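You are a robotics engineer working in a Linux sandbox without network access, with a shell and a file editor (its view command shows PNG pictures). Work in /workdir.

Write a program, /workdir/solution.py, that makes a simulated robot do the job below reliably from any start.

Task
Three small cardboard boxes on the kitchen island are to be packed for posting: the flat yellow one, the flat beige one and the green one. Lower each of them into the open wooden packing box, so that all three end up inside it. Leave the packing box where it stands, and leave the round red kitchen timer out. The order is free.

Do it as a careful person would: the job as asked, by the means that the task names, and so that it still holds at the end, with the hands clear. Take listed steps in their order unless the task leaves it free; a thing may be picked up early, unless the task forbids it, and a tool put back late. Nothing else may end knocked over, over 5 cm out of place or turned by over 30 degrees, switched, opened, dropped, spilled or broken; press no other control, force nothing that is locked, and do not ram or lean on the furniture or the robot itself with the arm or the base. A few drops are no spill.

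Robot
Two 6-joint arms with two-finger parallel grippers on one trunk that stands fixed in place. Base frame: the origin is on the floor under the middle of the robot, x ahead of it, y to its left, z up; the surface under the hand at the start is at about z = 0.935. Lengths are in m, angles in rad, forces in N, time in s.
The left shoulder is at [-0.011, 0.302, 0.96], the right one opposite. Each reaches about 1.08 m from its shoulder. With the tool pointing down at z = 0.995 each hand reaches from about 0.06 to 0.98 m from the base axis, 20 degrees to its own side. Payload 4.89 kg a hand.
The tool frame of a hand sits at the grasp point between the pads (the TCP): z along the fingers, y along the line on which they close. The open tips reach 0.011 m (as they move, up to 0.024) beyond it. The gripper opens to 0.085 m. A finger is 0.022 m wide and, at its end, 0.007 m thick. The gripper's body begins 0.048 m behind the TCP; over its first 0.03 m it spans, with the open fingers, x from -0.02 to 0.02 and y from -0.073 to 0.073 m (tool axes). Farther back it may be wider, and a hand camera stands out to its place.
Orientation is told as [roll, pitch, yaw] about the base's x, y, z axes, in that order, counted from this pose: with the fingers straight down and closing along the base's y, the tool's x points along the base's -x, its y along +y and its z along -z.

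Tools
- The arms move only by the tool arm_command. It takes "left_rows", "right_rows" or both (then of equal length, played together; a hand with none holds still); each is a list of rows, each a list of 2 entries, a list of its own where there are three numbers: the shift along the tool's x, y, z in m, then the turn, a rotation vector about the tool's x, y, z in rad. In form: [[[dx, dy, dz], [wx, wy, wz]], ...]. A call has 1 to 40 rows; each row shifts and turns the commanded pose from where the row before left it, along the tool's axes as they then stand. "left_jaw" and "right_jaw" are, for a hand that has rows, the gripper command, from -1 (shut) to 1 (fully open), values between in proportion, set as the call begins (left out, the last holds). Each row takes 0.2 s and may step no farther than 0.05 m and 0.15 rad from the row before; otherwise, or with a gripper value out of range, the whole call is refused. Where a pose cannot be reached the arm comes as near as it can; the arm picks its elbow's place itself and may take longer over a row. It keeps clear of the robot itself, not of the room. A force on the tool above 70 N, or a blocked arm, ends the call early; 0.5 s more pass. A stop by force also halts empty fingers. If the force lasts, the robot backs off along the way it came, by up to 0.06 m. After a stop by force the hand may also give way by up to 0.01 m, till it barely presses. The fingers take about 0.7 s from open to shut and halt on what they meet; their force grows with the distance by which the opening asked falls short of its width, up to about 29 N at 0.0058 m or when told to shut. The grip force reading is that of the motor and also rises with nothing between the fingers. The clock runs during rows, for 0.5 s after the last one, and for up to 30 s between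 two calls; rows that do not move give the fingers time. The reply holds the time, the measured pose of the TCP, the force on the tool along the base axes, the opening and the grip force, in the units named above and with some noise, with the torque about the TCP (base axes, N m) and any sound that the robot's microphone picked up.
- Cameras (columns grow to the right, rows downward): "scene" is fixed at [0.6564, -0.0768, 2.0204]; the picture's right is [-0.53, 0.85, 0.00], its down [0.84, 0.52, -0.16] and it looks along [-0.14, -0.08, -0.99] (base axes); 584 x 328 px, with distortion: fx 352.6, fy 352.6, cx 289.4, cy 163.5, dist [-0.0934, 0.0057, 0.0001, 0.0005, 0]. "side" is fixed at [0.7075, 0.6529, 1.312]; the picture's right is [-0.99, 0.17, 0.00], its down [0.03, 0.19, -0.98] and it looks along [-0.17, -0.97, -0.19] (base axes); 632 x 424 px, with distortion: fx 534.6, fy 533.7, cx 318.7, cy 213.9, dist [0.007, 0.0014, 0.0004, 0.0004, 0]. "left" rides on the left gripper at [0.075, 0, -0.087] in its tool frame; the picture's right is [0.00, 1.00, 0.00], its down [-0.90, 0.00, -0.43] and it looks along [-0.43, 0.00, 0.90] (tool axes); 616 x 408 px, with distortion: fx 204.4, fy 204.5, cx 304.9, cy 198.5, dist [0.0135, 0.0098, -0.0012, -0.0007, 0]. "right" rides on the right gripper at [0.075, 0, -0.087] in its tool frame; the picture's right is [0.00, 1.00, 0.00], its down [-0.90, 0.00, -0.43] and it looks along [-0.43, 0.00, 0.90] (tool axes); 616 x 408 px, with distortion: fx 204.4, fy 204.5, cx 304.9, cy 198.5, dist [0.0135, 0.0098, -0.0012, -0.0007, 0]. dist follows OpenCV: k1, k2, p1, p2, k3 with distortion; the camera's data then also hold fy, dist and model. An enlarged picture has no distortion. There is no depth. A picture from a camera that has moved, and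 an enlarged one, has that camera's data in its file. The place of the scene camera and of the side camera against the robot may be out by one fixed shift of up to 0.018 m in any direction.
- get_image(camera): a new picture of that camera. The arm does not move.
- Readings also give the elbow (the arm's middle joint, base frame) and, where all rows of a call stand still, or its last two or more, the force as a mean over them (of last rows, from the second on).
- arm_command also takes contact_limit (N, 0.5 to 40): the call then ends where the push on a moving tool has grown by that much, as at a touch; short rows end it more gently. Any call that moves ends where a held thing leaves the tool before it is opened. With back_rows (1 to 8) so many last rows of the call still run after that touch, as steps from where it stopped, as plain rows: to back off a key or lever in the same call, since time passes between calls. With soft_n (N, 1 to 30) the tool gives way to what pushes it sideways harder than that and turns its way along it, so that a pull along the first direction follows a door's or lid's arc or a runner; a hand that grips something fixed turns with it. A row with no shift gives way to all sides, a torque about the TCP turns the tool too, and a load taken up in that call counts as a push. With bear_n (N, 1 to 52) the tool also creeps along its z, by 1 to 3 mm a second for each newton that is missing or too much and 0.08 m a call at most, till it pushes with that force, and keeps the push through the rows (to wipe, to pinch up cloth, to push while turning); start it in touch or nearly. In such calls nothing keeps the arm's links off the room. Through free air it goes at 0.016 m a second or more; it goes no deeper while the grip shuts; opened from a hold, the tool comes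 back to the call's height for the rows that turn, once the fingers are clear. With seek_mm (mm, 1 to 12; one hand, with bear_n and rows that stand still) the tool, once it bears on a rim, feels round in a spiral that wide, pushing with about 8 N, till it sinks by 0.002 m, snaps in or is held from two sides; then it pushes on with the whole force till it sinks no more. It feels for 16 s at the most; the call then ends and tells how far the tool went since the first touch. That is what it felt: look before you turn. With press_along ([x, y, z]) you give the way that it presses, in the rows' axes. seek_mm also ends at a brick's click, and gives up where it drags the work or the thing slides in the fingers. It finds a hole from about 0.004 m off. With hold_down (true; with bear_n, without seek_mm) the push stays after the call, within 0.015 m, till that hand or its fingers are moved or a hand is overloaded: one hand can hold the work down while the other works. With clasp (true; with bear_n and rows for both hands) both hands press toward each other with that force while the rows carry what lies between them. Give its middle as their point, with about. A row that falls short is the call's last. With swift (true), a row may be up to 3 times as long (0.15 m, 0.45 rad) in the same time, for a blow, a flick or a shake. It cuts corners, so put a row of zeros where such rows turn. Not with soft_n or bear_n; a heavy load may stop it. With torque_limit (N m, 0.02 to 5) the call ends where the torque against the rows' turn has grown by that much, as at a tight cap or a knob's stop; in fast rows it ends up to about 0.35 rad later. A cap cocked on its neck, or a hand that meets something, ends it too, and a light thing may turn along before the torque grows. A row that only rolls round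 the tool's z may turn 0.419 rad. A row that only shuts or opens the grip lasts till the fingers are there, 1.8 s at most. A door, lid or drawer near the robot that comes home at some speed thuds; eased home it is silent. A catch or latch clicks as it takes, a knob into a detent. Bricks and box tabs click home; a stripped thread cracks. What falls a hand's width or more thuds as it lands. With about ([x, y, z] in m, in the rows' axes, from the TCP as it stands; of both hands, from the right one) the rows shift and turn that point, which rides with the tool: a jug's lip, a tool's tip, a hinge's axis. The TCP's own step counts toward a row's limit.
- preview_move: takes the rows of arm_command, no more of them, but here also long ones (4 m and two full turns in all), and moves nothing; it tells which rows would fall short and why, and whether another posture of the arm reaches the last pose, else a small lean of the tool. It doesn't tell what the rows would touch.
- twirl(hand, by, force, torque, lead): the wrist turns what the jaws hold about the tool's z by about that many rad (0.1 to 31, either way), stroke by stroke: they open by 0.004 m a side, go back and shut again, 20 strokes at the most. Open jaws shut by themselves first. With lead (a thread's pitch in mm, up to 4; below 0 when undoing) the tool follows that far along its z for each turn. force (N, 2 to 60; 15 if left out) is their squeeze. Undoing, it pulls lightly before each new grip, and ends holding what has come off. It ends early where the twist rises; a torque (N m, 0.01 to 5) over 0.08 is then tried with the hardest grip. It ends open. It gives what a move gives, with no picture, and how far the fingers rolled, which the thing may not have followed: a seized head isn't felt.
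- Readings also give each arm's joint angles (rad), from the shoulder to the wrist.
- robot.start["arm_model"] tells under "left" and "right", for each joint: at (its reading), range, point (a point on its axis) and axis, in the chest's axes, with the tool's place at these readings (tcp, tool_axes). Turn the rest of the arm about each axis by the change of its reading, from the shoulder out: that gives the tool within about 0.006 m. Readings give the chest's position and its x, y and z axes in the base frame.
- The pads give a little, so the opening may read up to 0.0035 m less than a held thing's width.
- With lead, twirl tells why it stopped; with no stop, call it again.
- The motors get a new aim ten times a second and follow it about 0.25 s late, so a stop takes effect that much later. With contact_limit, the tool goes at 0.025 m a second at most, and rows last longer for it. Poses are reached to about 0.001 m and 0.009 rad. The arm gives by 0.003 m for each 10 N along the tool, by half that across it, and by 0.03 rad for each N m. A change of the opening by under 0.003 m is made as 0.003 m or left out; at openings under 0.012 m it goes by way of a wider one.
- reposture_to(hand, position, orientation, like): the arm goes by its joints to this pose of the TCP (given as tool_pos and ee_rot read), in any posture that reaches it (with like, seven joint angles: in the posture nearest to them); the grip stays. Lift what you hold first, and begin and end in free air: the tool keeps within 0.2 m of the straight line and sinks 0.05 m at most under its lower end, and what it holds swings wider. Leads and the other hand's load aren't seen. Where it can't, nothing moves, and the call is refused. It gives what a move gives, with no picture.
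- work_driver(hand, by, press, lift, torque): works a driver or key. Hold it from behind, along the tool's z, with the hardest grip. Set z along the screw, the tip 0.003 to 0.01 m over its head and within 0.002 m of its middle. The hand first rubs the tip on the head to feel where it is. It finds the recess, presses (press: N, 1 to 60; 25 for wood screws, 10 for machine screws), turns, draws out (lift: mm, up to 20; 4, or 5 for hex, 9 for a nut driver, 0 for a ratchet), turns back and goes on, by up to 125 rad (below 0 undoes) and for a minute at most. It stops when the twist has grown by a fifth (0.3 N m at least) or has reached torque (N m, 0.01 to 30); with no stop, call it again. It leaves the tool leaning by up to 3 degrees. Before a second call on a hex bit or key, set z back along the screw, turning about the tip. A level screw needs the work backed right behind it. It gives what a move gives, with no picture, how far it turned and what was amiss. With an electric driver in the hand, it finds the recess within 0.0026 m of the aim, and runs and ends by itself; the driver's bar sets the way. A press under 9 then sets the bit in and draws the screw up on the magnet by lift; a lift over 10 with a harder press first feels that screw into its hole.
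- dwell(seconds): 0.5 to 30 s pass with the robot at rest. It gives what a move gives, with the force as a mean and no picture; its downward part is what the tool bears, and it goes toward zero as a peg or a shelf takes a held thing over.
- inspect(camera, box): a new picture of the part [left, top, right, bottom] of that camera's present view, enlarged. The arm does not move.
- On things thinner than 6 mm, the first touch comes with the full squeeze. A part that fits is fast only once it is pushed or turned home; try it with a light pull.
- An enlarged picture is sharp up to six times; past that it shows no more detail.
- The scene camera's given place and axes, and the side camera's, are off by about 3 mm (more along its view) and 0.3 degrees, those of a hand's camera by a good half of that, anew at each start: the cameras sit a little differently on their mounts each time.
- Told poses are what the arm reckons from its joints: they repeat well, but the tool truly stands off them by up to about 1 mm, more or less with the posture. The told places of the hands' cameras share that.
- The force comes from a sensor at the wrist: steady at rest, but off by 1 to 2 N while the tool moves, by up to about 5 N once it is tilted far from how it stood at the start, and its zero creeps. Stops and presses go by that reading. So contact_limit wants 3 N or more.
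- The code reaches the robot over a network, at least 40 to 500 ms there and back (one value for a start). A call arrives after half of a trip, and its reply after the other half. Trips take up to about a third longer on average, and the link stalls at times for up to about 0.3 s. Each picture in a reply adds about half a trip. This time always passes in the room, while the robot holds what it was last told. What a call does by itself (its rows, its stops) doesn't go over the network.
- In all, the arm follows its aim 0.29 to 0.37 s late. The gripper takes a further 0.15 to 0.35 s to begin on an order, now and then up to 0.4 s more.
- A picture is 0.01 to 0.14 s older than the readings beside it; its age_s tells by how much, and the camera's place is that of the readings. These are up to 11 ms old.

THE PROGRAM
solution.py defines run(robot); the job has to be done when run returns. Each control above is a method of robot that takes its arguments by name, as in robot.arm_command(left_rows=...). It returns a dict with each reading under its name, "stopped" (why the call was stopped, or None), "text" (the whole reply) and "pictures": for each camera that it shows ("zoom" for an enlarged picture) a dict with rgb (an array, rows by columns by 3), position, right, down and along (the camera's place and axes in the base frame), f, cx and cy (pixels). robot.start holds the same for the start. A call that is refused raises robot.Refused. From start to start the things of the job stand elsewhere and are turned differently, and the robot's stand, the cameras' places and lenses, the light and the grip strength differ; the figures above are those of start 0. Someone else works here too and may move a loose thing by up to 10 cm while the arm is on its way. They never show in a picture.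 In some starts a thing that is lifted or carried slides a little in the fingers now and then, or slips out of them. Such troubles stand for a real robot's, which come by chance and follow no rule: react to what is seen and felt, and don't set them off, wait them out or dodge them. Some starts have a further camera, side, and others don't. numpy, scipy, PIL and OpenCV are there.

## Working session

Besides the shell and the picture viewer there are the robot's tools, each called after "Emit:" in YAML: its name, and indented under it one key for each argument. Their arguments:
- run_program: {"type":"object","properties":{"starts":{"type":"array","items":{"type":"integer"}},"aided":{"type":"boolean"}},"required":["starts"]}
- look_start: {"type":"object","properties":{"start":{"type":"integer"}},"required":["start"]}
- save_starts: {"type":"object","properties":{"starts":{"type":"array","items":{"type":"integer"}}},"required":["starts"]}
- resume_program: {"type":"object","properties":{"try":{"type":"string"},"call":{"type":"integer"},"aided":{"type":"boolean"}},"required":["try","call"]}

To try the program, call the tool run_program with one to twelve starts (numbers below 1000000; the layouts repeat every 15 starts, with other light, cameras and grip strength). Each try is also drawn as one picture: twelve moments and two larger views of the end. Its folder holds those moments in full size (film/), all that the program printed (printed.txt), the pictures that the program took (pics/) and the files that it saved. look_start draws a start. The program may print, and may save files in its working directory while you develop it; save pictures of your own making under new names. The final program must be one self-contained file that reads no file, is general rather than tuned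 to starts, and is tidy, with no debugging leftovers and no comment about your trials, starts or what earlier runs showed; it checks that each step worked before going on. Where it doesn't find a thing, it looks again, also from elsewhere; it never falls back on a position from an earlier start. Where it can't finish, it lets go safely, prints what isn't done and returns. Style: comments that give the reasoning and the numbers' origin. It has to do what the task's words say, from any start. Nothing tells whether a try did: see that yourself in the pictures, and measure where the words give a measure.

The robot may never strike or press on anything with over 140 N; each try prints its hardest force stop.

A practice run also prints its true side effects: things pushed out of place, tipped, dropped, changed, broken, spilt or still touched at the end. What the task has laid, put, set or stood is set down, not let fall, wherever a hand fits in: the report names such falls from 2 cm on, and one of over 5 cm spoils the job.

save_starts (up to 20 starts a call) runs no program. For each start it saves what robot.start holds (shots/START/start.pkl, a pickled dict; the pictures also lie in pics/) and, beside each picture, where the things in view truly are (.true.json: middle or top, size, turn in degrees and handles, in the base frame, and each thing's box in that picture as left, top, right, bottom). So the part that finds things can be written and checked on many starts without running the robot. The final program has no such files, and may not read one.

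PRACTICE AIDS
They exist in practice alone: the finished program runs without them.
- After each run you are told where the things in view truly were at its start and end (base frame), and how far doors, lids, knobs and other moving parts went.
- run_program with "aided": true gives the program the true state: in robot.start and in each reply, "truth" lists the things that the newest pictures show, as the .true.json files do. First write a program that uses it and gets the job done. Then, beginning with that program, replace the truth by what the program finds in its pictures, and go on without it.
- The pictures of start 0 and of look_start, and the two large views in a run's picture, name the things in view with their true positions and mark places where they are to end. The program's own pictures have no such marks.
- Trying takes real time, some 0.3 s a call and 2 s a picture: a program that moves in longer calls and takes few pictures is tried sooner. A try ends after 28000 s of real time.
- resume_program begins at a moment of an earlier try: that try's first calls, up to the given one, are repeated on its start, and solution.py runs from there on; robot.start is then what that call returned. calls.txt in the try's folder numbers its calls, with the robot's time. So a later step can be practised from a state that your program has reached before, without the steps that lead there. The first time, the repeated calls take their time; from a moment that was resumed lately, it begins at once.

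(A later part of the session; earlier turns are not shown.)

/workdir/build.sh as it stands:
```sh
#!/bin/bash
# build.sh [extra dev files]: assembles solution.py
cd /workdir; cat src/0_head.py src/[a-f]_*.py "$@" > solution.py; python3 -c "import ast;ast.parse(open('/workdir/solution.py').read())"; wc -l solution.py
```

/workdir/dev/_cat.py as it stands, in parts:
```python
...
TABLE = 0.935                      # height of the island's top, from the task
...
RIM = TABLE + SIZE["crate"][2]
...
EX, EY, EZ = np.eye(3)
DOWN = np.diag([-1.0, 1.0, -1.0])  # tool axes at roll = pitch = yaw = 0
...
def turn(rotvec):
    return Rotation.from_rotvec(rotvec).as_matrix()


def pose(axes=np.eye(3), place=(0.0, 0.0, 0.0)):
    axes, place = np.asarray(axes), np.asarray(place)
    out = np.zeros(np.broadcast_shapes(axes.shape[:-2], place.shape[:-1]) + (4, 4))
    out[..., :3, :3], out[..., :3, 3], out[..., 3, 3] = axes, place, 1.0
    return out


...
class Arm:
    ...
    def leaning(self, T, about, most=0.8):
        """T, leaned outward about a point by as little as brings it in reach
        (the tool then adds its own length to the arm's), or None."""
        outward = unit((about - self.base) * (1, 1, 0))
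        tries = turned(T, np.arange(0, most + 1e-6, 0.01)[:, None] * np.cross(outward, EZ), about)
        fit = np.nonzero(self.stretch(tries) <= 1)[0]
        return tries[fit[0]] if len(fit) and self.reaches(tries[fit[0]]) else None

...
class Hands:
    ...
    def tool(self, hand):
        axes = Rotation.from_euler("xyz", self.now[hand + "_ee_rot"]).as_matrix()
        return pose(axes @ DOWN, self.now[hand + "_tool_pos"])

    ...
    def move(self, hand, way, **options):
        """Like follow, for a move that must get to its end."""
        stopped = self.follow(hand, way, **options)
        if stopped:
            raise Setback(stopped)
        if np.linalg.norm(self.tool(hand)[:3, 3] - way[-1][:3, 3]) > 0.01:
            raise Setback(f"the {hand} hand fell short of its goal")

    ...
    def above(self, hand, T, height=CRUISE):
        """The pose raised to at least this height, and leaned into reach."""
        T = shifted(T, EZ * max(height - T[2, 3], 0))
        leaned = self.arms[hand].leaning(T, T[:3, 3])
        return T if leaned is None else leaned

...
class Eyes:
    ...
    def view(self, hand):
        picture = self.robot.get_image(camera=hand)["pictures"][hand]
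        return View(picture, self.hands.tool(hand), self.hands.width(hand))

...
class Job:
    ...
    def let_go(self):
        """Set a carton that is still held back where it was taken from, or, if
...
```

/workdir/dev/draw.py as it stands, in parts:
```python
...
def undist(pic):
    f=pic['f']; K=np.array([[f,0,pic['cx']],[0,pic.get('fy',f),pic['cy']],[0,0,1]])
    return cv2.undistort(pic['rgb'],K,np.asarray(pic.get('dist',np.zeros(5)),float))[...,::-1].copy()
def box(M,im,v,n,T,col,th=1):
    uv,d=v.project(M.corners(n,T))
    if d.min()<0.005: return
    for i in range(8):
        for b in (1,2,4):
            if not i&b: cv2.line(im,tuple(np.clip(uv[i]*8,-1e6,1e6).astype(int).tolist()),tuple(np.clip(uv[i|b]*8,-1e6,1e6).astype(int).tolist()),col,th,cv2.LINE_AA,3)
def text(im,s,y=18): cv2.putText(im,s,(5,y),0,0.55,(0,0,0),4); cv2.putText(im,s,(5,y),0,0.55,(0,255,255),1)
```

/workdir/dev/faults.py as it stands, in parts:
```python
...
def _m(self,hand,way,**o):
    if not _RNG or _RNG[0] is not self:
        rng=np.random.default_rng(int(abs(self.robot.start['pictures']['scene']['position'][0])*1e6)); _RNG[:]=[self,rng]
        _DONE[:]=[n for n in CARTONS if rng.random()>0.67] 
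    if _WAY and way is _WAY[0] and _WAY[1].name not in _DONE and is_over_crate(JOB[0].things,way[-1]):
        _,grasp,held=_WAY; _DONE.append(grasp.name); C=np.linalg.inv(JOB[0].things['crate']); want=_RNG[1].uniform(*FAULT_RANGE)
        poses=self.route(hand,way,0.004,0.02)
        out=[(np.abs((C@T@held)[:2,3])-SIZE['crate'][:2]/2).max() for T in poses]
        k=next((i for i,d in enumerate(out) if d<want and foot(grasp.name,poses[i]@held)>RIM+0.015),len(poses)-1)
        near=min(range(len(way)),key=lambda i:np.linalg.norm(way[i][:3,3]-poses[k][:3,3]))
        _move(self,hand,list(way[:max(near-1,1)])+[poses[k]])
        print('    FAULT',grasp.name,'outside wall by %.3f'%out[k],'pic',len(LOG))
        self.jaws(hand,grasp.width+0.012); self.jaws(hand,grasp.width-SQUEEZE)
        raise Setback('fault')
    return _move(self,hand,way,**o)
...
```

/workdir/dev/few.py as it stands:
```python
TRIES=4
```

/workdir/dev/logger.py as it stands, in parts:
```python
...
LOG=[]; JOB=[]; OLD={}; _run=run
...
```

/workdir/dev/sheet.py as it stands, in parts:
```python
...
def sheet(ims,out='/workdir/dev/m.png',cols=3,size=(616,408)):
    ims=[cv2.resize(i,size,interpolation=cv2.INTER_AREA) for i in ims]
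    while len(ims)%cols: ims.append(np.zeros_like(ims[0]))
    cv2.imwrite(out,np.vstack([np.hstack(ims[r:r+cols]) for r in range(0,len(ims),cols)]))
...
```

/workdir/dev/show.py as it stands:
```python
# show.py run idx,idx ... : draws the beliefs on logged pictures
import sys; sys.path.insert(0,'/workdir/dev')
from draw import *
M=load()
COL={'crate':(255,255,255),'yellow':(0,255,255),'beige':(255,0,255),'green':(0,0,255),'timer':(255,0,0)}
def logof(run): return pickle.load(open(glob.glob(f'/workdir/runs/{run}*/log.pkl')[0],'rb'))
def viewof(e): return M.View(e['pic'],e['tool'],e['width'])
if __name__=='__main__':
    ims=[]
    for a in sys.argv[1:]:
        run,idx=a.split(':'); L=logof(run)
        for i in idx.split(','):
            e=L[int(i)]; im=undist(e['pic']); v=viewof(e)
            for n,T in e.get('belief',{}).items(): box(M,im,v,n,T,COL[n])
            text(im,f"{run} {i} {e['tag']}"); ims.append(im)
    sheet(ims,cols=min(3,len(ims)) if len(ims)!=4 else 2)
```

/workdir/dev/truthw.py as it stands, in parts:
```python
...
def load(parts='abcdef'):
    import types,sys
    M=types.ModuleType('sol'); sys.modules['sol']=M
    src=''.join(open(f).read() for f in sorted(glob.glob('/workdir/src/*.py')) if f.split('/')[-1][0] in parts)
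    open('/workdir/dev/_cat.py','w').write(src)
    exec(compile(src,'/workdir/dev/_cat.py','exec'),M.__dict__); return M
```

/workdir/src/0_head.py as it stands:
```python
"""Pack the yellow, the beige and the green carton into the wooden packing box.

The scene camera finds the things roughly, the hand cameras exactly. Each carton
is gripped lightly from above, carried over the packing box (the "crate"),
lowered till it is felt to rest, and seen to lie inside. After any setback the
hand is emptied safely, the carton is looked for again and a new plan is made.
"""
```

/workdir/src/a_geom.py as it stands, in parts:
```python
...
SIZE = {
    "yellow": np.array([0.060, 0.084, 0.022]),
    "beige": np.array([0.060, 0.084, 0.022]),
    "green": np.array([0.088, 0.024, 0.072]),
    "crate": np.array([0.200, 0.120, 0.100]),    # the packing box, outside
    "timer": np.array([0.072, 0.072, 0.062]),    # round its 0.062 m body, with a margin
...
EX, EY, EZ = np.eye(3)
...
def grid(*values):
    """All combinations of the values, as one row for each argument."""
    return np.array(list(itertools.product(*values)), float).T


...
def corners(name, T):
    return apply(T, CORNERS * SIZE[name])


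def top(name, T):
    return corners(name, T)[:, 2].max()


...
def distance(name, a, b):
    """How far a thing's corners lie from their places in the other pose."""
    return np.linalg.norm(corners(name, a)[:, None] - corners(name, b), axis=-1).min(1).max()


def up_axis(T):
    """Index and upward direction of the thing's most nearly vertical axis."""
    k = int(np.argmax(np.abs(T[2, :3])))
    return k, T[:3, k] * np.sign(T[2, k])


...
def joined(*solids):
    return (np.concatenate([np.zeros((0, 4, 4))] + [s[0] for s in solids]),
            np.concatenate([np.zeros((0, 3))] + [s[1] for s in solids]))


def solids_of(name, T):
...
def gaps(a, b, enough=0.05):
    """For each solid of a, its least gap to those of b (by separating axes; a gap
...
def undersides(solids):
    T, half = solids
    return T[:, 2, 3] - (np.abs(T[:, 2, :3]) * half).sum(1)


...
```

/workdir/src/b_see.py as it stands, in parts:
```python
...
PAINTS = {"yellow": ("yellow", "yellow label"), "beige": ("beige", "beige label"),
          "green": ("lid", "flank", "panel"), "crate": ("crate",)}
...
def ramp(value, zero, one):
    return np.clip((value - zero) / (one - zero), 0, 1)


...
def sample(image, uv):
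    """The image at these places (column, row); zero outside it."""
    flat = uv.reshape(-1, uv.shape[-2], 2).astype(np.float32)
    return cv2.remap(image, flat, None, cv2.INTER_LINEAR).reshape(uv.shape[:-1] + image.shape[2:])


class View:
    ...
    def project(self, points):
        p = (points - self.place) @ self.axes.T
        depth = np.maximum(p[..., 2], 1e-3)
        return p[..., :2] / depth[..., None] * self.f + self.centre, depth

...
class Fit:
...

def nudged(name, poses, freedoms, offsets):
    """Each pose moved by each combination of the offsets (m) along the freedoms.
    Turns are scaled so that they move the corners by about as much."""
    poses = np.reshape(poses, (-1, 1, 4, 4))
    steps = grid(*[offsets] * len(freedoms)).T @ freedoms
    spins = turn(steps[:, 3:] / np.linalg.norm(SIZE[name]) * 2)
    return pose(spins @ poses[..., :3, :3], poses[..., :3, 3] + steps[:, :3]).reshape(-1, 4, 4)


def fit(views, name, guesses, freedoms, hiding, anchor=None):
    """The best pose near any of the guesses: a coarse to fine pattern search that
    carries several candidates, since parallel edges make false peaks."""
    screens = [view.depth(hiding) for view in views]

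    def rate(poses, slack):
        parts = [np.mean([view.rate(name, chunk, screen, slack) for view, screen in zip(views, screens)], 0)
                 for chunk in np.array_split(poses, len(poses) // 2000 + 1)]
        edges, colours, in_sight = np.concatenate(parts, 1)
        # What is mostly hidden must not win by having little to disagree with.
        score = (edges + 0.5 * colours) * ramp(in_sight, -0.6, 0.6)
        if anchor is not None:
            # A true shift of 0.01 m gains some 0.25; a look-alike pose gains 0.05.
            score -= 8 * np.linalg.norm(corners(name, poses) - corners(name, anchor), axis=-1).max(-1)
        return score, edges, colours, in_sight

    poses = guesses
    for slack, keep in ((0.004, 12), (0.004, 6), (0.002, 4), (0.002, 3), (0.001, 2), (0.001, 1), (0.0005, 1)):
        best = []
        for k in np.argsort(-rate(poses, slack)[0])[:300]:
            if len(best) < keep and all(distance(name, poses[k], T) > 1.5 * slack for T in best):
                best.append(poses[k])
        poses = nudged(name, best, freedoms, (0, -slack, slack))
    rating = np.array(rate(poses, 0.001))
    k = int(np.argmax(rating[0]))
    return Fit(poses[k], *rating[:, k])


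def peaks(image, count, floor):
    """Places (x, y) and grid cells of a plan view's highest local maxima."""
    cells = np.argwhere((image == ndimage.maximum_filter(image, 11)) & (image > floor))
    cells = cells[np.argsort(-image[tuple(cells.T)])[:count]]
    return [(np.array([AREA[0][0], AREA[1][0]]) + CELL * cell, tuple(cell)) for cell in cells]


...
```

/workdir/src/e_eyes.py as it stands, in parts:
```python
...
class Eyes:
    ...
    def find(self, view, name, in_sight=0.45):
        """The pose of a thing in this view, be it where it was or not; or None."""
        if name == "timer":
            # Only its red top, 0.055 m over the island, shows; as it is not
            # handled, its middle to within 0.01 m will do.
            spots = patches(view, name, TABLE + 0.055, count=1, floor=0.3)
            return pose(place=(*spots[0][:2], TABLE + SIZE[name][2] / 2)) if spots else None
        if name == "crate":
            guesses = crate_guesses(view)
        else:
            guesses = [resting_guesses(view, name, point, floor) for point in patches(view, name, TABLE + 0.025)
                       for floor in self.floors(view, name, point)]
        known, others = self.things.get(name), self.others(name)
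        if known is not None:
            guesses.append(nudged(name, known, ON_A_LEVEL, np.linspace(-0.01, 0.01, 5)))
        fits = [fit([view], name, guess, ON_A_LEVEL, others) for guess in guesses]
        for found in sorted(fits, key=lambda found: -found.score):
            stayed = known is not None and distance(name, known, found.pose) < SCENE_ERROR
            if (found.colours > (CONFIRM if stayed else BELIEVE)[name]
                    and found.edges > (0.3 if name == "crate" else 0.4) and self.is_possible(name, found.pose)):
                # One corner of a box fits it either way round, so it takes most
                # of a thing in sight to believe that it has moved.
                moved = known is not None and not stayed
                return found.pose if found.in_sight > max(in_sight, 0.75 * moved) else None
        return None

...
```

View /workdir/dev/m.png

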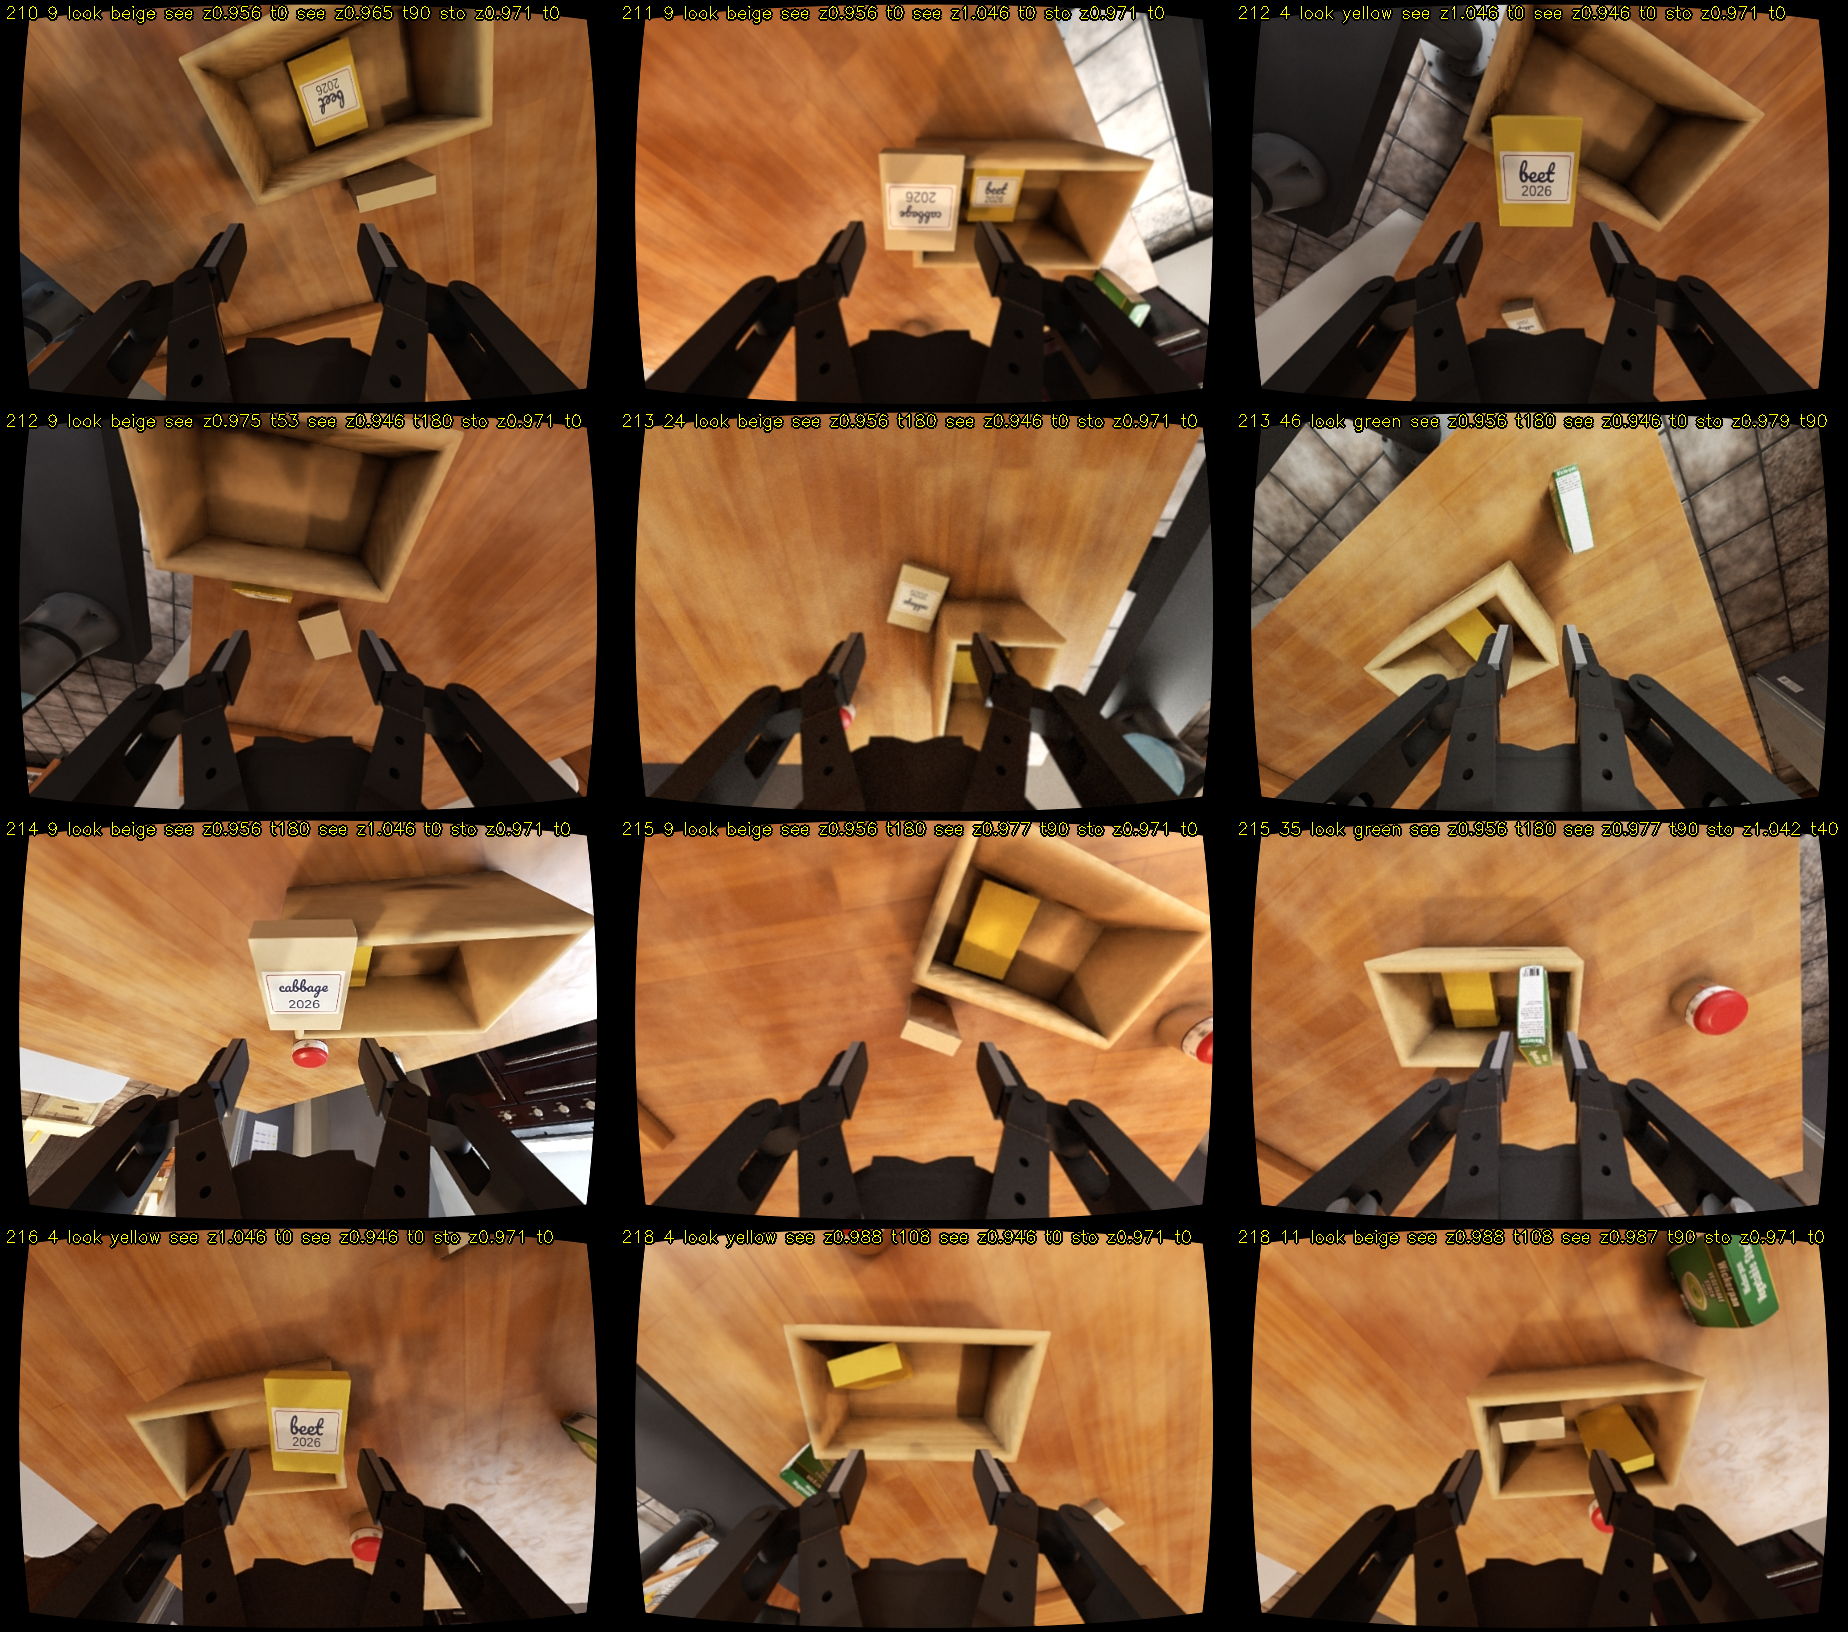

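```bash
cd /workdir && cat > dev/collect.py <<'E'

# ---- development only: after a fall, take three views round the spot and give that carton up
GIVEN_UP=[]
def _ring(self,hand,point):
    arm=self.hands.arms[hand]; middle=np.r_[point[:2],TABLE+0.04]
    here=self.hands.tool(hand); self.hands.move(hand,[self.hands.above(hand,here,RIM+0.14)])
    pan=arm.pan(pose(DOWN,middle))
    for by in (-1.9,0,1.9):
        axes=turn(EZ*(pan+by))@DOWN
        goal=arm.leaning(pose(axes,np.r_[middle[:2],RIM+0.14]+0.03*axes[:,0]),middle)
        if goal is None: continue
        self.hands.move(hand,[goal],**{hand+'_jaw':1.0}); self.eyes.view(hand); LOG[-1].update(tag='ring',belief=dict(self.things),point=point)
def _recover(self,name):
    hand=self.grasp.hand; point=(self.hands.tool(hand)@self.grasp.held)[:3,3]
    self.let_go(); self.things.pop(name,None); n=len(LOG)
    _ring(self,hand,point)
    for e in LOG[n:]: e['lost']=name; e['case']=n
    GIVEN_UP.append(name)
Job.recover=_recover
_unpacked=Job.unpacked
Job.unpacked=lambda self:[n for n in _unpacked(self) if n not in GIVEN_UP]
_run2=run
def run(robot):
    GIVEN_UP.clear(); _run2(robot)
E
sed -i 's/rng.random()>0.67\]/rng.random()>FAULT_SHARE]/; s/^FAULT_RANGE=.*/FAULT_RANGE=(-0.05,0.06); FAULT_SHARE=0.85/' dev/faults.py; sed -i "s/        print('    FAULT'/        if not QUIET: print('    FAULT'/" dev/faults.py; echo "QUIET=False" >> dev/faults.py
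cat >> dev/collect.py <<'E'
QUIET=True
def print(*a,**k): pass
E
./build.sh dev/logger.py dev/faults.py dev/few.py dev/collect.py
```

```text
1377 solution.py
```

Emit:
run_program:
  starts: [225,226,227,228,229,230,231,232,233,234,235,236]
  aided: true

```text
start 225: the program ran to its end; ended at 135 s after 62 calls; force stops 0; side effects: cabbage seed box was dropped, not set down; beet seed box was dropped, not set down; stock cube box was dropped, not set down; picture: runs/014_start225/film.png
truly, at the start (base frame, m): seed box middle [0.59, -0.257, 0.946], turned -123.0 degrees; comb box middle [0.876, -0.198, 0.985], turned 0.0 degrees; seed box middle [0.687, -0.435, 0.946], turned -72.0 degrees; stock cube box middle [0.52, -0.025, 0.971], turned -134.0 degrees
truly, at the end (base frame, m): seed box middle [0.821, -0.205, 0.956], turned 179.0 degrees; comb box middle [0.876, -0.198, 0.985], turned 0.0 degrees; seed box middle [0.785, -0.312, 0.946], turned -35.0 degrees; stock cube box middle [0.922, -0.174, 0.981], turned 0.0 degrees
truly, parts that move: dial turns from 0 (shut) to 355 (open) degrees: 0 at the start, 0 to 0 on the way, 0 at the end; island upper left drawer slides from 0 (shut) to 440 (open) mm: 0 at the start, 0 to 0 on the way, 0 at the end; island upper right drawer slides from 0 (shut) to 440 (open) mm: 0 at the start, 0 to 0 on the way, 0 at the end

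start 226: the program ran to its end; ended at 131 s after 55 calls; force stops 0; side effects: none; picture: runs/014_start226/film.png
truly, at the start (base frame, m): seed box middle [0.666, -0.064, 0.946], turned 154.0 degrees; comb box middle [0.549, 0.127, 0.985], turned -39.0 degrees; seed box middle [0.847, -0.252, 0.946], turned -35.0 degrees; stock cube box middle [0.498, 0.416, 0.971], turned -123.0 degrees; dial middle [0.83, 0.313, 0.983], turned to 0.0 degrees (shut 0.0, open 355.0); kitchen timer middle [0.83, 0.313, 0.952], turned -90.0 degrees
truly, at the end (base frame, m): seed box middle [0.592, 0.057, 1.046], turned 145.0 degrees; comb box middle [0.549, 0.127, 0.985], turned -39.0 degrees; seed box middle [0.847, -0.253, 0.946], turned -35.0 degrees; stock cube box middle [0.498, 0.415, 0.971], turned -123.0 degrees
truly, parts that move: dial turns from 0 (shut) to 355 (open) degrees: 0 at the start, 0 to 0 on the way, 0 at the end; island upper left drawer slides from 0 (shut) to 440 (open) mm: 0 at the start, 0 to 0 on the way, 0 at the end

start 227: the program ran to its end; ended at 155 s after 63 calls; force stops 0; side effects: stock cube box was dropped, not set down; cabbage seed box was dropped, not set down; beet seed box was dropped, not set down; picture: runs/014_start227/film.png
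truly, at the start (base frame, m): seed box middle [0.405, -0.134, 0.946], turned 67.0 degrees; comb box middle [0.456, 0.001, 0.985], turned -171.0 degrees; seed box middle [0.6, -0.337, 0.946], turned -128.0 degrees; stock cube box middle [0.46, 0.394, 0.971], turned -140.0 degrees
truly, at the end (base frame, m): seed box middle [0.433, -0.018, 0.985], turned 9.0 degrees; comb box middle [0.456, 0.001, 0.985], turned -171.0 degrees; seed box middle [0.541, -0.139, 0.946], turned -127.0 degrees; stock cube box middle [0.479, 0.139, 0.947], turned -165.0 degrees; pastry board middle [0.625, -0.735, 0.949], turned -90.0 degrees
truly, parts that move: island upper left drawer slides from 0 (shut) to 440 (open) mm: 0 at the start, 0 to 0 on the way, 0 at the end; dial turns from 0 (shut) to 355 (open) degrees: 0 at the start, 0 to 0 on the way, 0 at the end; island upper right drawer slides from 0 (shut) to 440 (open) mm: 0 at the start, 0 to 0 on the way, 0 at the end

start 228: the program ran to its end; ended at 179 s after 72 calls; force stops 0; side effects: beet seed box was dropped, not set down; picture: runs/014_start228/film.png
truly, at the start (base frame, m): seed box middle [0.659, -0.128, 0.946], turned 72.0 degrees; comb box middle [0.609, 0.064, 0.985], turned 88.0 degrees; seed box middle [0.983, -0.4, 0.946], turned 178.0 degrees; stock cube box middle [0.552, 0.264, 0.971], turned -66.0 degrees
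truly, at the end (base frame, m): seed box middle [0.615, -0.117, 0.946], turned -81.0 degrees; comb box middle [0.609, 0.064, 0.985], turned 88.0 degrees; seed box middle [0.721, -0.11, 0.946], turned 126.0 degrees; stock cube box middle [0.609, 0.101, 0.981], turned -92.0 degrees
truly, parts that move: dial turns from 0 (shut) to 355 (open) degrees: 0 at the start, 0 to 0 on the way, 0 at the end; island upper left drawer slides from 0 (shut) to 440 (open) mm: 0 at the start, 0 to 0 on the way, 0 at the end

start 229: the program ran to its end; ended at 157 s after 59 calls; force stops 0; side effects: cabbage seed box was dropped, not set down; beet seed box was dropped, not set down; picture: runs/014_start229/film.png
truly, at the start (base frame, m): seed box middle [0.696, -0.175, 0.946], turned 35.0 degrees; comb box middle [0.721, 0.106, 0.985], turned 143.0 degrees; seed box middle [1.018, -0.343, 0.946], turned 117.0 degrees; stock cube box middle [0.854, 0.383, 0.971], turned 11.0 degrees
truly, at the end (base frame, m): seed box middle [0.712, -0.028, 0.946], turned -5.0 degrees; comb box middle [0.721, 0.106, 0.985], turned 143.0 degrees; seed box middle [0.802, -0.015, 0.946], turned 143.0 degrees; stock cube box middle [0.68, 0.138, 0.981], turned 53.0 degrees
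truly, parts that move: island upper left drawer slides from 0 (shut) to 440 (open) mm: 0 at the start, 0 to 0 on the way, 0 at the end; dial turns from 0 (shut) to 355 (open) degrees: 0 at the start, 0 to 0 on the way, 0 at the end

start 230: the program ran to its end; ended at 177 s after 69 calls; force stops 0; side effects: cabbage seed box was dropped, not set down; stock cube box was dropped, not set down; picture: runs/014_start230/film.png
truly, at the start (base frame, m): seed box middle [0.426, -0.214, 0.946], turned -122.0 degrees; comb box middle [0.628, 0.097, 0.985], turned 61.0 degrees; seed box middle [0.738, -0.211, 0.946], turned 121.0 degrees; stock cube box middle [0.393, 0.393, 0.971], turned -35.0 degrees
truly, at the end (base frame, m): seed box middle [0.576, 0.025, 1.046], turned -118.0 degrees; comb box middle [0.628, 0.097, 0.985], turned 61.0 degrees; seed box middle [0.602, 0.055, 0.956], turned 60.0 degrees; stock cube box middle [0.648, 0.137, 0.957], turned -119.0 degrees
truly, parts that move: dial turns from 0 (shut) to 355 (open) degrees: 0 at the start, 0 to 0 on the way, 0 at the end; island upper left drawer slides from 0 (shut) to 440 (open) mm: 0 at the start, 0 to 0 on the way, 0 at the end

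start 231: the program ran to its end; ended at 181 s after 64 calls; force stops 0; side effects: stock cube box was dropped, not set down; picture: runs/014_start231/film.png
truly, at the start (base frame, m): seed box middle [0.492, -0.316, 0.946], turned 112.0 degrees; comb box middle [0.912, -0.223, 0.985], turned -9.0 degrees; seed box middle [0.644, -0.354, 0.946], turned 99.0 degrees; stock cube box middle [0.522, -0.059, 0.971], turned 120.0 degrees
truly, at the end (base frame, m): seed box middle [0.792, -0.298, 0.977], turned 135.0 degrees; comb box middle [0.912, -0.223, 0.985], turned -9.0 degrees; seed box middle [0.645, -0.354, 0.946], turned 99.0 degrees; stock cube box middle [0.779, -0.151, 0.979], turned 55.0 degrees
truly, parts that move: island upper left drawer slides from 0 (shut) to 440 (open) mm: 0 at the start, 0 to 0 on the way, 0 at the end; island upper right drawer slides from 0 (shut) to 440 (open) mm: 0 at the start, 0 to 0 on the way, 0 at the end; dial turns from 0 (shut) to 355 (open) degrees: 0 at the start, 0 to 0 on the way, 0 at the end

start 232: the program ran to its end; ended at 199 s after 78 calls; force stops 0; side effects: cabbage seed box was dropped, not set down; picture: runs/014_start232/film.png
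truly, at the start (base frame, m): seed box middle [0.626, -0.144, 0.946], turned -140.0 degrees; comb box middle [0.818, -0.154, 0.985], turned -15.0 degrees; seed box middle [0.992, -0.274, 0.946], turned -147.0 degrees; stock cube box middle [0.713, 0.341, 0.971], turned -63.0 degrees
truly, at the end (base frame, m): seed box middle [0.749, -0.152, 1.046], turned -177.0 degrees; comb box middle [0.818, -0.154, 0.985], turned -15.0 degrees; seed box middle [0.87, -0.274, 0.946], turned 165.0 degrees; stock cube box middle [0.798, -0.028, 0.947], turned -14.0 degrees
truly, parts that move: dial turns from 0 (shut) to 355 (open) degrees: 0 at the start, 0 to 0 on the way, 0 at the end; island upper left drawer slides from 0 (shut) to 440 (open) mm: 0 at the start, 0 to 0 on the way, 0 at the end; island upper right drawer slides from 0 (shut) to 440 (open) mm: 0 at the start, 0 to 0 on the way, 0 at the end

start 233: the program ran to its end; ended at 167 s after 64 calls; force stops 0; side effects: cabbage seed box was dropped, not set down; picture: runs/014_start233/film.png
truly, at the start (base frame, m): seed box middle [0.399, -0.387, 0.946], turned 21.0 degrees; comb box middle [0.66, 0.087, 0.985], turned -29.0 degrees; seed box middle [0.809, -0.286, 0.946], turned 113.0 degrees; stock cube box middle [0.48, 0.036, 0.971], turned -83.0 degrees
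truly, at the end (base frame, m): seed box middle [0.63, 0.039, 1.046], turned -21.0 degrees; comb box middle [0.66, 0.087, 0.985], turned -29.0 degrees; seed box middle [0.721, -0.066, 0.946], turned 134.0 degrees; stock cube box middle [0.479, 0.05, 0.971], turned -85.0 degrees; pastry board middle [0.625, -0.735, 0.949], turned -90.0 degrees
truly, parts that move: island upper right drawer slides from 0 (shut) to 440 (open) mm: 0 at the start, 0 to 0 on the way, 0 at the end; dial turns from 0 (shut) to 355 (open) degrees: 0 at the start, 0 to 0 on the way, 0 at the end; island upper left drawer slides from 0 (shut) to 440 (open) mm: 0 at the start, 0 to 0 on the way, 0 at the end

start 234: the program ran to its end; ended at 128 s after 55 calls; force stops 0; side effects: beet seed box was dropped, not set down; picture: runs/014_start234/film.png
truly, at the start (base frame, m): seed box middle [0.63, -0.379, 0.946], turned 70.0 degrees; comb box middle [0.663, -0.106, 0.985], turned 122.0 degrees; seed box middle [0.929, -0.148, 0.946], turned 76.0 degrees; stock cube box middle [0.503, -0.038, 0.971], turned 56.0 degrees
truly, at the end (base frame, m): seed box middle [0.658, -0.321, 0.946], turned -107.0 degrees; comb box middle [0.663, -0.106, 0.985], turned 122.0 degrees; seed box middle [0.663, -0.104, 0.956], turned 122.0 degrees; stock cube box middle [0.5, -0.04, 0.971], turned 54.0 degrees
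truly, parts that move: island upper right drawer slides from 0 (shut) to 440 (open) mm: 0 at the start, 0 to 0 on the way, 0 at the end; dial turns from 0 (shut) to 355 (open) degrees: 0 at the start, 0 to 0 on the way, 0 at the end; island upper left drawer slides from 0 (shut) to 440 (open) mm: 0 at the start, 0 to 0 on the way, 0 at the end

start 235: the program ran to its end; ended at 156 s after 63 calls; force stops 0; side effects: beet seed box was dropped, not set down; cabbage seed box was dropped, not set down; picture: runs/014_start235/film.png
truly, at the start (base frame, m): seed box middle [0.553, -0.189, 0.946], turned 164.0 degrees; comb box middle [0.62, 0.045, 0.985], turned 33.0 degrees; seed box middle [0.821, -0.371, 0.946], turned 157.0 degrees; stock cube box middle [0.654, 0.413, 0.971], turned 138.0 degrees
truly, at the end (base frame, m): seed box middle [0.571, -0.13, 0.946], turned 177.0 degrees; comb box middle [0.62, 0.045, 0.985], turned 33.0 degrees; seed box middle [0.635, 0.056, 0.956], turned -145.0 degrees; stock cube box middle [0.651, 0.131, 1.071], turned -160.0 degrees
truly, parts that move: island upper left drawer slides from 0 (shut) to 440 (open) mm: 0 at the start, 0 to 0 on the way, 0 at the end; dial turns from 0 (shut) to 355 (open) degrees: 0 at the start, 0 to 0 on the way, 0 at the end; island upper right drawer slides from 0 (shut) to 440 (open) mm: 0 at the start, 0 to 0 on the way, 0 at the end

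start 236: the program crashed; ended at 126 s after 46 calls; force stops 0; side effects: beet seed box was dropped, not set down; picture: runs/014_start236/film.png
truly, at the start (base frame, m): seed box middle [0.474, 0.153, 0.946], turned 148.0 degrees; comb box middle [0.866, 0.077, 0.985], turned -8.0 degrees; seed box middle [0.975, -0.063, 0.946], turned 149.0 degrees; stock cube box middle [0.559, 0.395, 0.971], turned 64.0 degrees
truly, at the end (base frame, m): seed box middle [0.81, 0.084, 0.956], turned 168.0 degrees; comb box middle [0.866, 0.077, 0.985], turned -8.0 degrees; seed box middle [0.863, 0.076, 0.968], turned 169.0 degrees; stock cube box middle [0.559, 0.395, 0.971], turned 64.0 degrees; dial middle [0.83, 0.434, 0.983], turned to 0.0 degrees (shut 0.0, open 355.0); kitchen timer middle [0.83, 0.434, 0.952], turned -90.0 degrees
truly, parts that move: island upper left drawer slides from 0 (shut) to 440 (open) mm: 0 at the start, 0 to 0 on the way, 0 at the end; dial turns from 0 (shut) to 355 (open) degrees: 0 at the start, 0 to 0 on the way, 0 at the end
Traceback (most recent call last):
  File "solution.py", line 1375, in run
    GIVEN_UP.clear(); _run2(robot)
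                      ~~~~~^^^^^^^
  File "solution.py", line 1322, in run
    try: _run(s)
         ~~~~^^^
  File "solution.py", line 1262, in run
    left = Job(robot).run()
  File "solution.py", line 1244, in run
    self.recover(troubled)
    ~~~~~~~~~~~~^^^^^^^^^^
  File "solution.py", line 1365, in _recover
    hand=self.grasp.hand; point=(self.hands.tool(hand)@self.grasp.held)[:3,3]
         ^^^^^^^^^^^^^^^
AttributeError: 'NoneType' object has no attribute 'hand'
```

```bash
cd /workdir && sed -i 's/    hand=self.grasp.hand; point=/    if not self.grasp: GIVEN_UP.append(name); return\n    hand=self.grasp.hand; point=/' dev/collect.py && python3 - <<'E'
p='src/b_see.py'; s=open(p).read()
a=s.index('def fit(views'); b=s.index('def peaks(')
s=s[:a]+'''def rating(views, screens, name, poses, slack):
    """Score, edges, colours and share in sight of each pose. Each view counts
    by how much of the thing it shows."""
    parts = np.concatenate([[view.rate(name, chunk, screen, slack) for view, screen in zip(views, screens)]
                            for chunk in np.array_split(poses, len(poses) // 1000 + 1)], -1)
    edges, colours = np.average(parts[:, :2], 0, np.repeat(parts[:, 2:] + 1e-6, 2, 1))
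    in_sight = parts[:, 2].mean(0)
    # What is mostly hidden must not win by having little to disagree with.
    return np.array([(edges + 0.5 * colours) * ramp(in_sight, -0.6, 0.6), edges, colours, in_sight])


def distinct(name, poses, scores, count, apart):
    """The best scoring poses that differ from each other by this distance."""
    poses, best = poses[np.argsort(-scores)[:40 * count]], []
    while len(poses) and len(best) < count:
        best.append(poses[0])
        poses = poses[distance(name, poses, poses[0]) > apart]
    return np.array(best)


def fit(views, name, guesses, freedoms, hiding, anchor=None):
    """The best pose near any of the guesses: a coarse to fine pattern search that
    carries several candidates, since parallel edges make false peaks."""
    screens = [view.depth(hiding) for view in views]

    def rate(poses, slack):
        rated = rating(views, screens, name, poses, slack)
        if anchor is not None:
            # A true shift of 0.01 m gains some 0.25; a look-alike pose gains 0.05.
            rated[0] -= 8 * np.linalg.norm(corners(name, poses) - corners(name, anchor), axis=-1).max(-1)
        return rated

    poses = guesses
    for slack, keep in ((0.004, 12), (0.004, 6), (0.002, 4), (0.002, 3), (0.001, 2), (0.001, 1), (0.0005, 1)):
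        best = distinct(name, poses, rate(poses, slack)[0], keep, 1.5 * slack)
        poses = nudged(name, best, freedoms, (0, -slack, slack))
    rated = rate(poses, 0.001)
    k = int(np.argmax(rated[0]))
    return Fit(poses[k], *rated[:, k])


def fit_tumbled(views, name, point, others):
    """The pose of a carton that has fallen within 0.2 m of a point, and may lie,
    stand or lean any way. It takes views from several sides.

    Random poses are drawn where all views show the carton's colour, and the best
    of them are varied by less and less. A pose must touch something, and sink
    into nothing."""
    rng, screens = np.random.default_rng(0), [view.depth(others) for view in views]

    def misfit(poses):
        solid = solids_of(name, poses)
        return np.abs(np.minimum(gaps(solid, others), undersides(solid) - TABLE))

    def rate(poses, slack):
        poses = poses[misfit(poses) < 0.002 + slack]
        return poses, rating(views, screens, name, poses, slack)

    points = rng.uniform((*point[:2] - 0.2, TABLE + 0.01), (*point[:2] + 0.2, RIM + 0.05), (300, 300, 3))
    votes = []
    for view, screen in zip(views, screens):
        uv, depth = view.project(points)
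        colour = np.max([sample(view.colour[key], uv) for key in PAINTS[name] if key != "panel"], 0)
        votes.append(np.where(sample(screen, uv) > depth, colour, 0.3).ravel())
    chance = np.prod(np.add(votes, 0.05), 0) ** 2
    count = 40000
    places = rng.choice(points.reshape(-1, 3), count, p=chance / chance.sum()) + rng.normal(0, 0.008, (count, 3))
    # Half of them rest on a face and half on an edge, at any yaw.
    faces = Rotation.create_group("O").as_matrix()[rng.integers(24, size=count)]
    tilts = rng.uniform(0, np.pi / 2, count) * (rng.random(count) < 0.5)
    poses = pose(turn(np.outer(rng.uniform(-np.pi, np.pi, count), EZ)) @ turn(np.outer(tilts, EX)) @ faces, places)
    for slack, keep, brood in ((0.008, 60, 50), (0.006, 50, 60), (0.004, 40, 70), (0.004, 30, 80), (0.003, 20, 100),
                               (0.002, 12, 150), (0.002, 6, 200), (0.001, 3, 300), (0.001, 1, 600)):
        poses, rated = rate(poses, slack)
        best = distinct(name, poses, rated[0], keep, 3 * slack)
        steps = rng.normal(0, 0.6 * slack, (brood, 6)) * (rng.random((brood, 6)) < 0.6)
        poses = np.concatenate([best, moved(name, best, steps)])
    poses, rated = rate(poses, 0.001)
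    k = int(np.argmax(rated[0]))
    return Fit(poses[k], *rated[:, k])


'''+s[b:]
a=s.index('def nudged('); b=s.index('def rating(')
s=s[:a]+'''def moved(name, poses, steps):
    """Each pose moved by each step: a shift, and a turn that is given as about
    the distance by which it moves the thing's corners."""
    poses = np.reshape(poses, (-1, 1, 4, 4))
    spins = turn(steps[:, 3:] / np.linalg.norm(SIZE[name]) * 2)
    return pose(spins @ poses[..., :3, :3], poses[..., :3, 3] + steps[:, :3]).reshape(-1, 4, 4)


def nudged(name, poses, freedoms, offsets):
    """Each pose moved by each combination of the offsets (m) along the freedoms."""
    return moved(name, poses, grid(*[offsets] * len(freedoms)).T @ freedoms)


'''+s[b:]
open(p,'w').write(s)
p='src/a_geom.py'; s=open(p).read()
s=s.replace("    return np.linalg.norm(corners(name, a)[:, None] - corners(name, b), axis=-1).min(1).max()","    return np.linalg.norm(corners(name, a)[..., None, :] - corners(name, b), axis=-1).min(-1).max(-1)")
open(p,'w').write(s)
p='src/e_eyes.py'; s=open(p).read()
s=s.replace("                moved = known is not None and not stayed\n","                gone = known is not None and not stayed\n").replace("0.75 * moved","0.75 * gone")
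open(p,'w').write(s)
E
cat > dev/tfall.py <<'E'
import sys,time; sys.path.insert(0,'/workdir/dev')
from show import *
from multiprocessing import Pool
def cases():
    out=[]
    for f in sorted(glob.glob('/workdir/runs/01[45]_*/log.pkl')):
        L=pickle.load(open(f,'rb'))
        for c in sorted({e['case'] for e in L if 'case' in e}):
            es=[e for e in L if e.get('case')==c]
            if es: out.append((f.split('/')[-2][-3:],c,es))
    return out
CASES=cases()
def truth_of(es):
    name=es[0]['lost']; ts=[t for e in es for t in e['truth'] if t['name']==('stock cube box' if name=='green' else 'seed box')]
    return ts
def one(i):
    run,c,es=CASES[i]; name=es[0]['lost']; views=[viewof(e) for e in es]; b=es[0]['belief']
    t0=time.process_time(); f=M.fit_tumbled(views,name,es[0]['point'],M.joined(*[M.solids_of(n,T) for n,T in b.items()])); dt=time.process_time()-t0
    ts=truth_of(es)
    if not ts: return i,f,None,9,dt
    t=min(ts,key=lambda t:np.linalg.norm(t['centre']-f.pose[:3,3]))
    err=max(np.linalg.norm(t['centre']-f.pose[:3,3]),abs(M.top(name,f.pose)-t['foot_top_z'][1])/2)
    return i,f,t,err,dt
if __name__=='__main__':
    idx=[int(a) for a in sys.argv[1:]] or range(len(CASES)); ims=[]; good=[]
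    with Pool(4) as P: res=P.map(one,idx)
    for i,f,t,err,dt in res:
        run,c,es=CASES[i]; name=es[0]['lost']
        if err>0.005 or sys.argv[1:]:
            print(i,run,c,name,len(es),'err %.0f'%(err*1000),t and (t['tilt'],t['centre'][2]),'tilt %.0f'%np.degrees(np.arccos(min(1,M.up_axis(f.pose)[1][2]))),np.round([f.score,f.edges,f.colours,f.in_sight],2),'%.1fs'%dt)
            for e in es:
                im=undist(e['pic']); box(M,im,viewof(e),name,f.pose,(255,0,0)); text(im,f'{i} {name}'); ims.append(im[:300,100:516])
        else: good.append((f.score,f.edges,f.colours,f.in_sight,np.degrees(np.arccos(min(1,M.up_axis(f.pose)[1][2]))) if abs((t['tilt']+45)%90-45)<2 else 0,dt))
    if good: print(len(good),'good of',len(res),'min',np.min(good,0).round(2),'median',np.median(good,0).round(2),'max',np.max(good,0).round(2))
    if ims: sheet(ims[:24],cols=6 if len(ims)>9 else 3,size=(312,225) if len(ims)>9 else (416,300))
E
nproc; time python3 dev/tfall.py
```

```text
2
1 225 10 beige 3 err 6 (0, 0.946) tilt 2 [1.03 0.57 0.92 0.95] 4.1s
2 225 16 green 3 err 5 (180, 0.981) tilt 3 [1.   0.64 0.72 0.89] 2.7s
14 230 12 beige 3 err 6 (114, 0.988) tilt 25 [0.81 0.52 0.58 1.  ] 3.6s
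28 235 10 beige 3 err 9000 None tilt 8 [0.91 0.64 0.54 0.85] 3.9s
30 236 4 yellow 3 err 8 (0, 0.956) tilt 16 [0.93 0.6  0.65 0.61] 4.1s
26 good of 31 min [0.93 0.51 0.69 0.68 0.   2.67] median [1.07 0.65 0.87 1.   1.54 3.49] max [1.17 0.72 0.96 1.   6.93 4.29]
real	1m0.734s
user	1m53.945s
sys	0m3.261s
```

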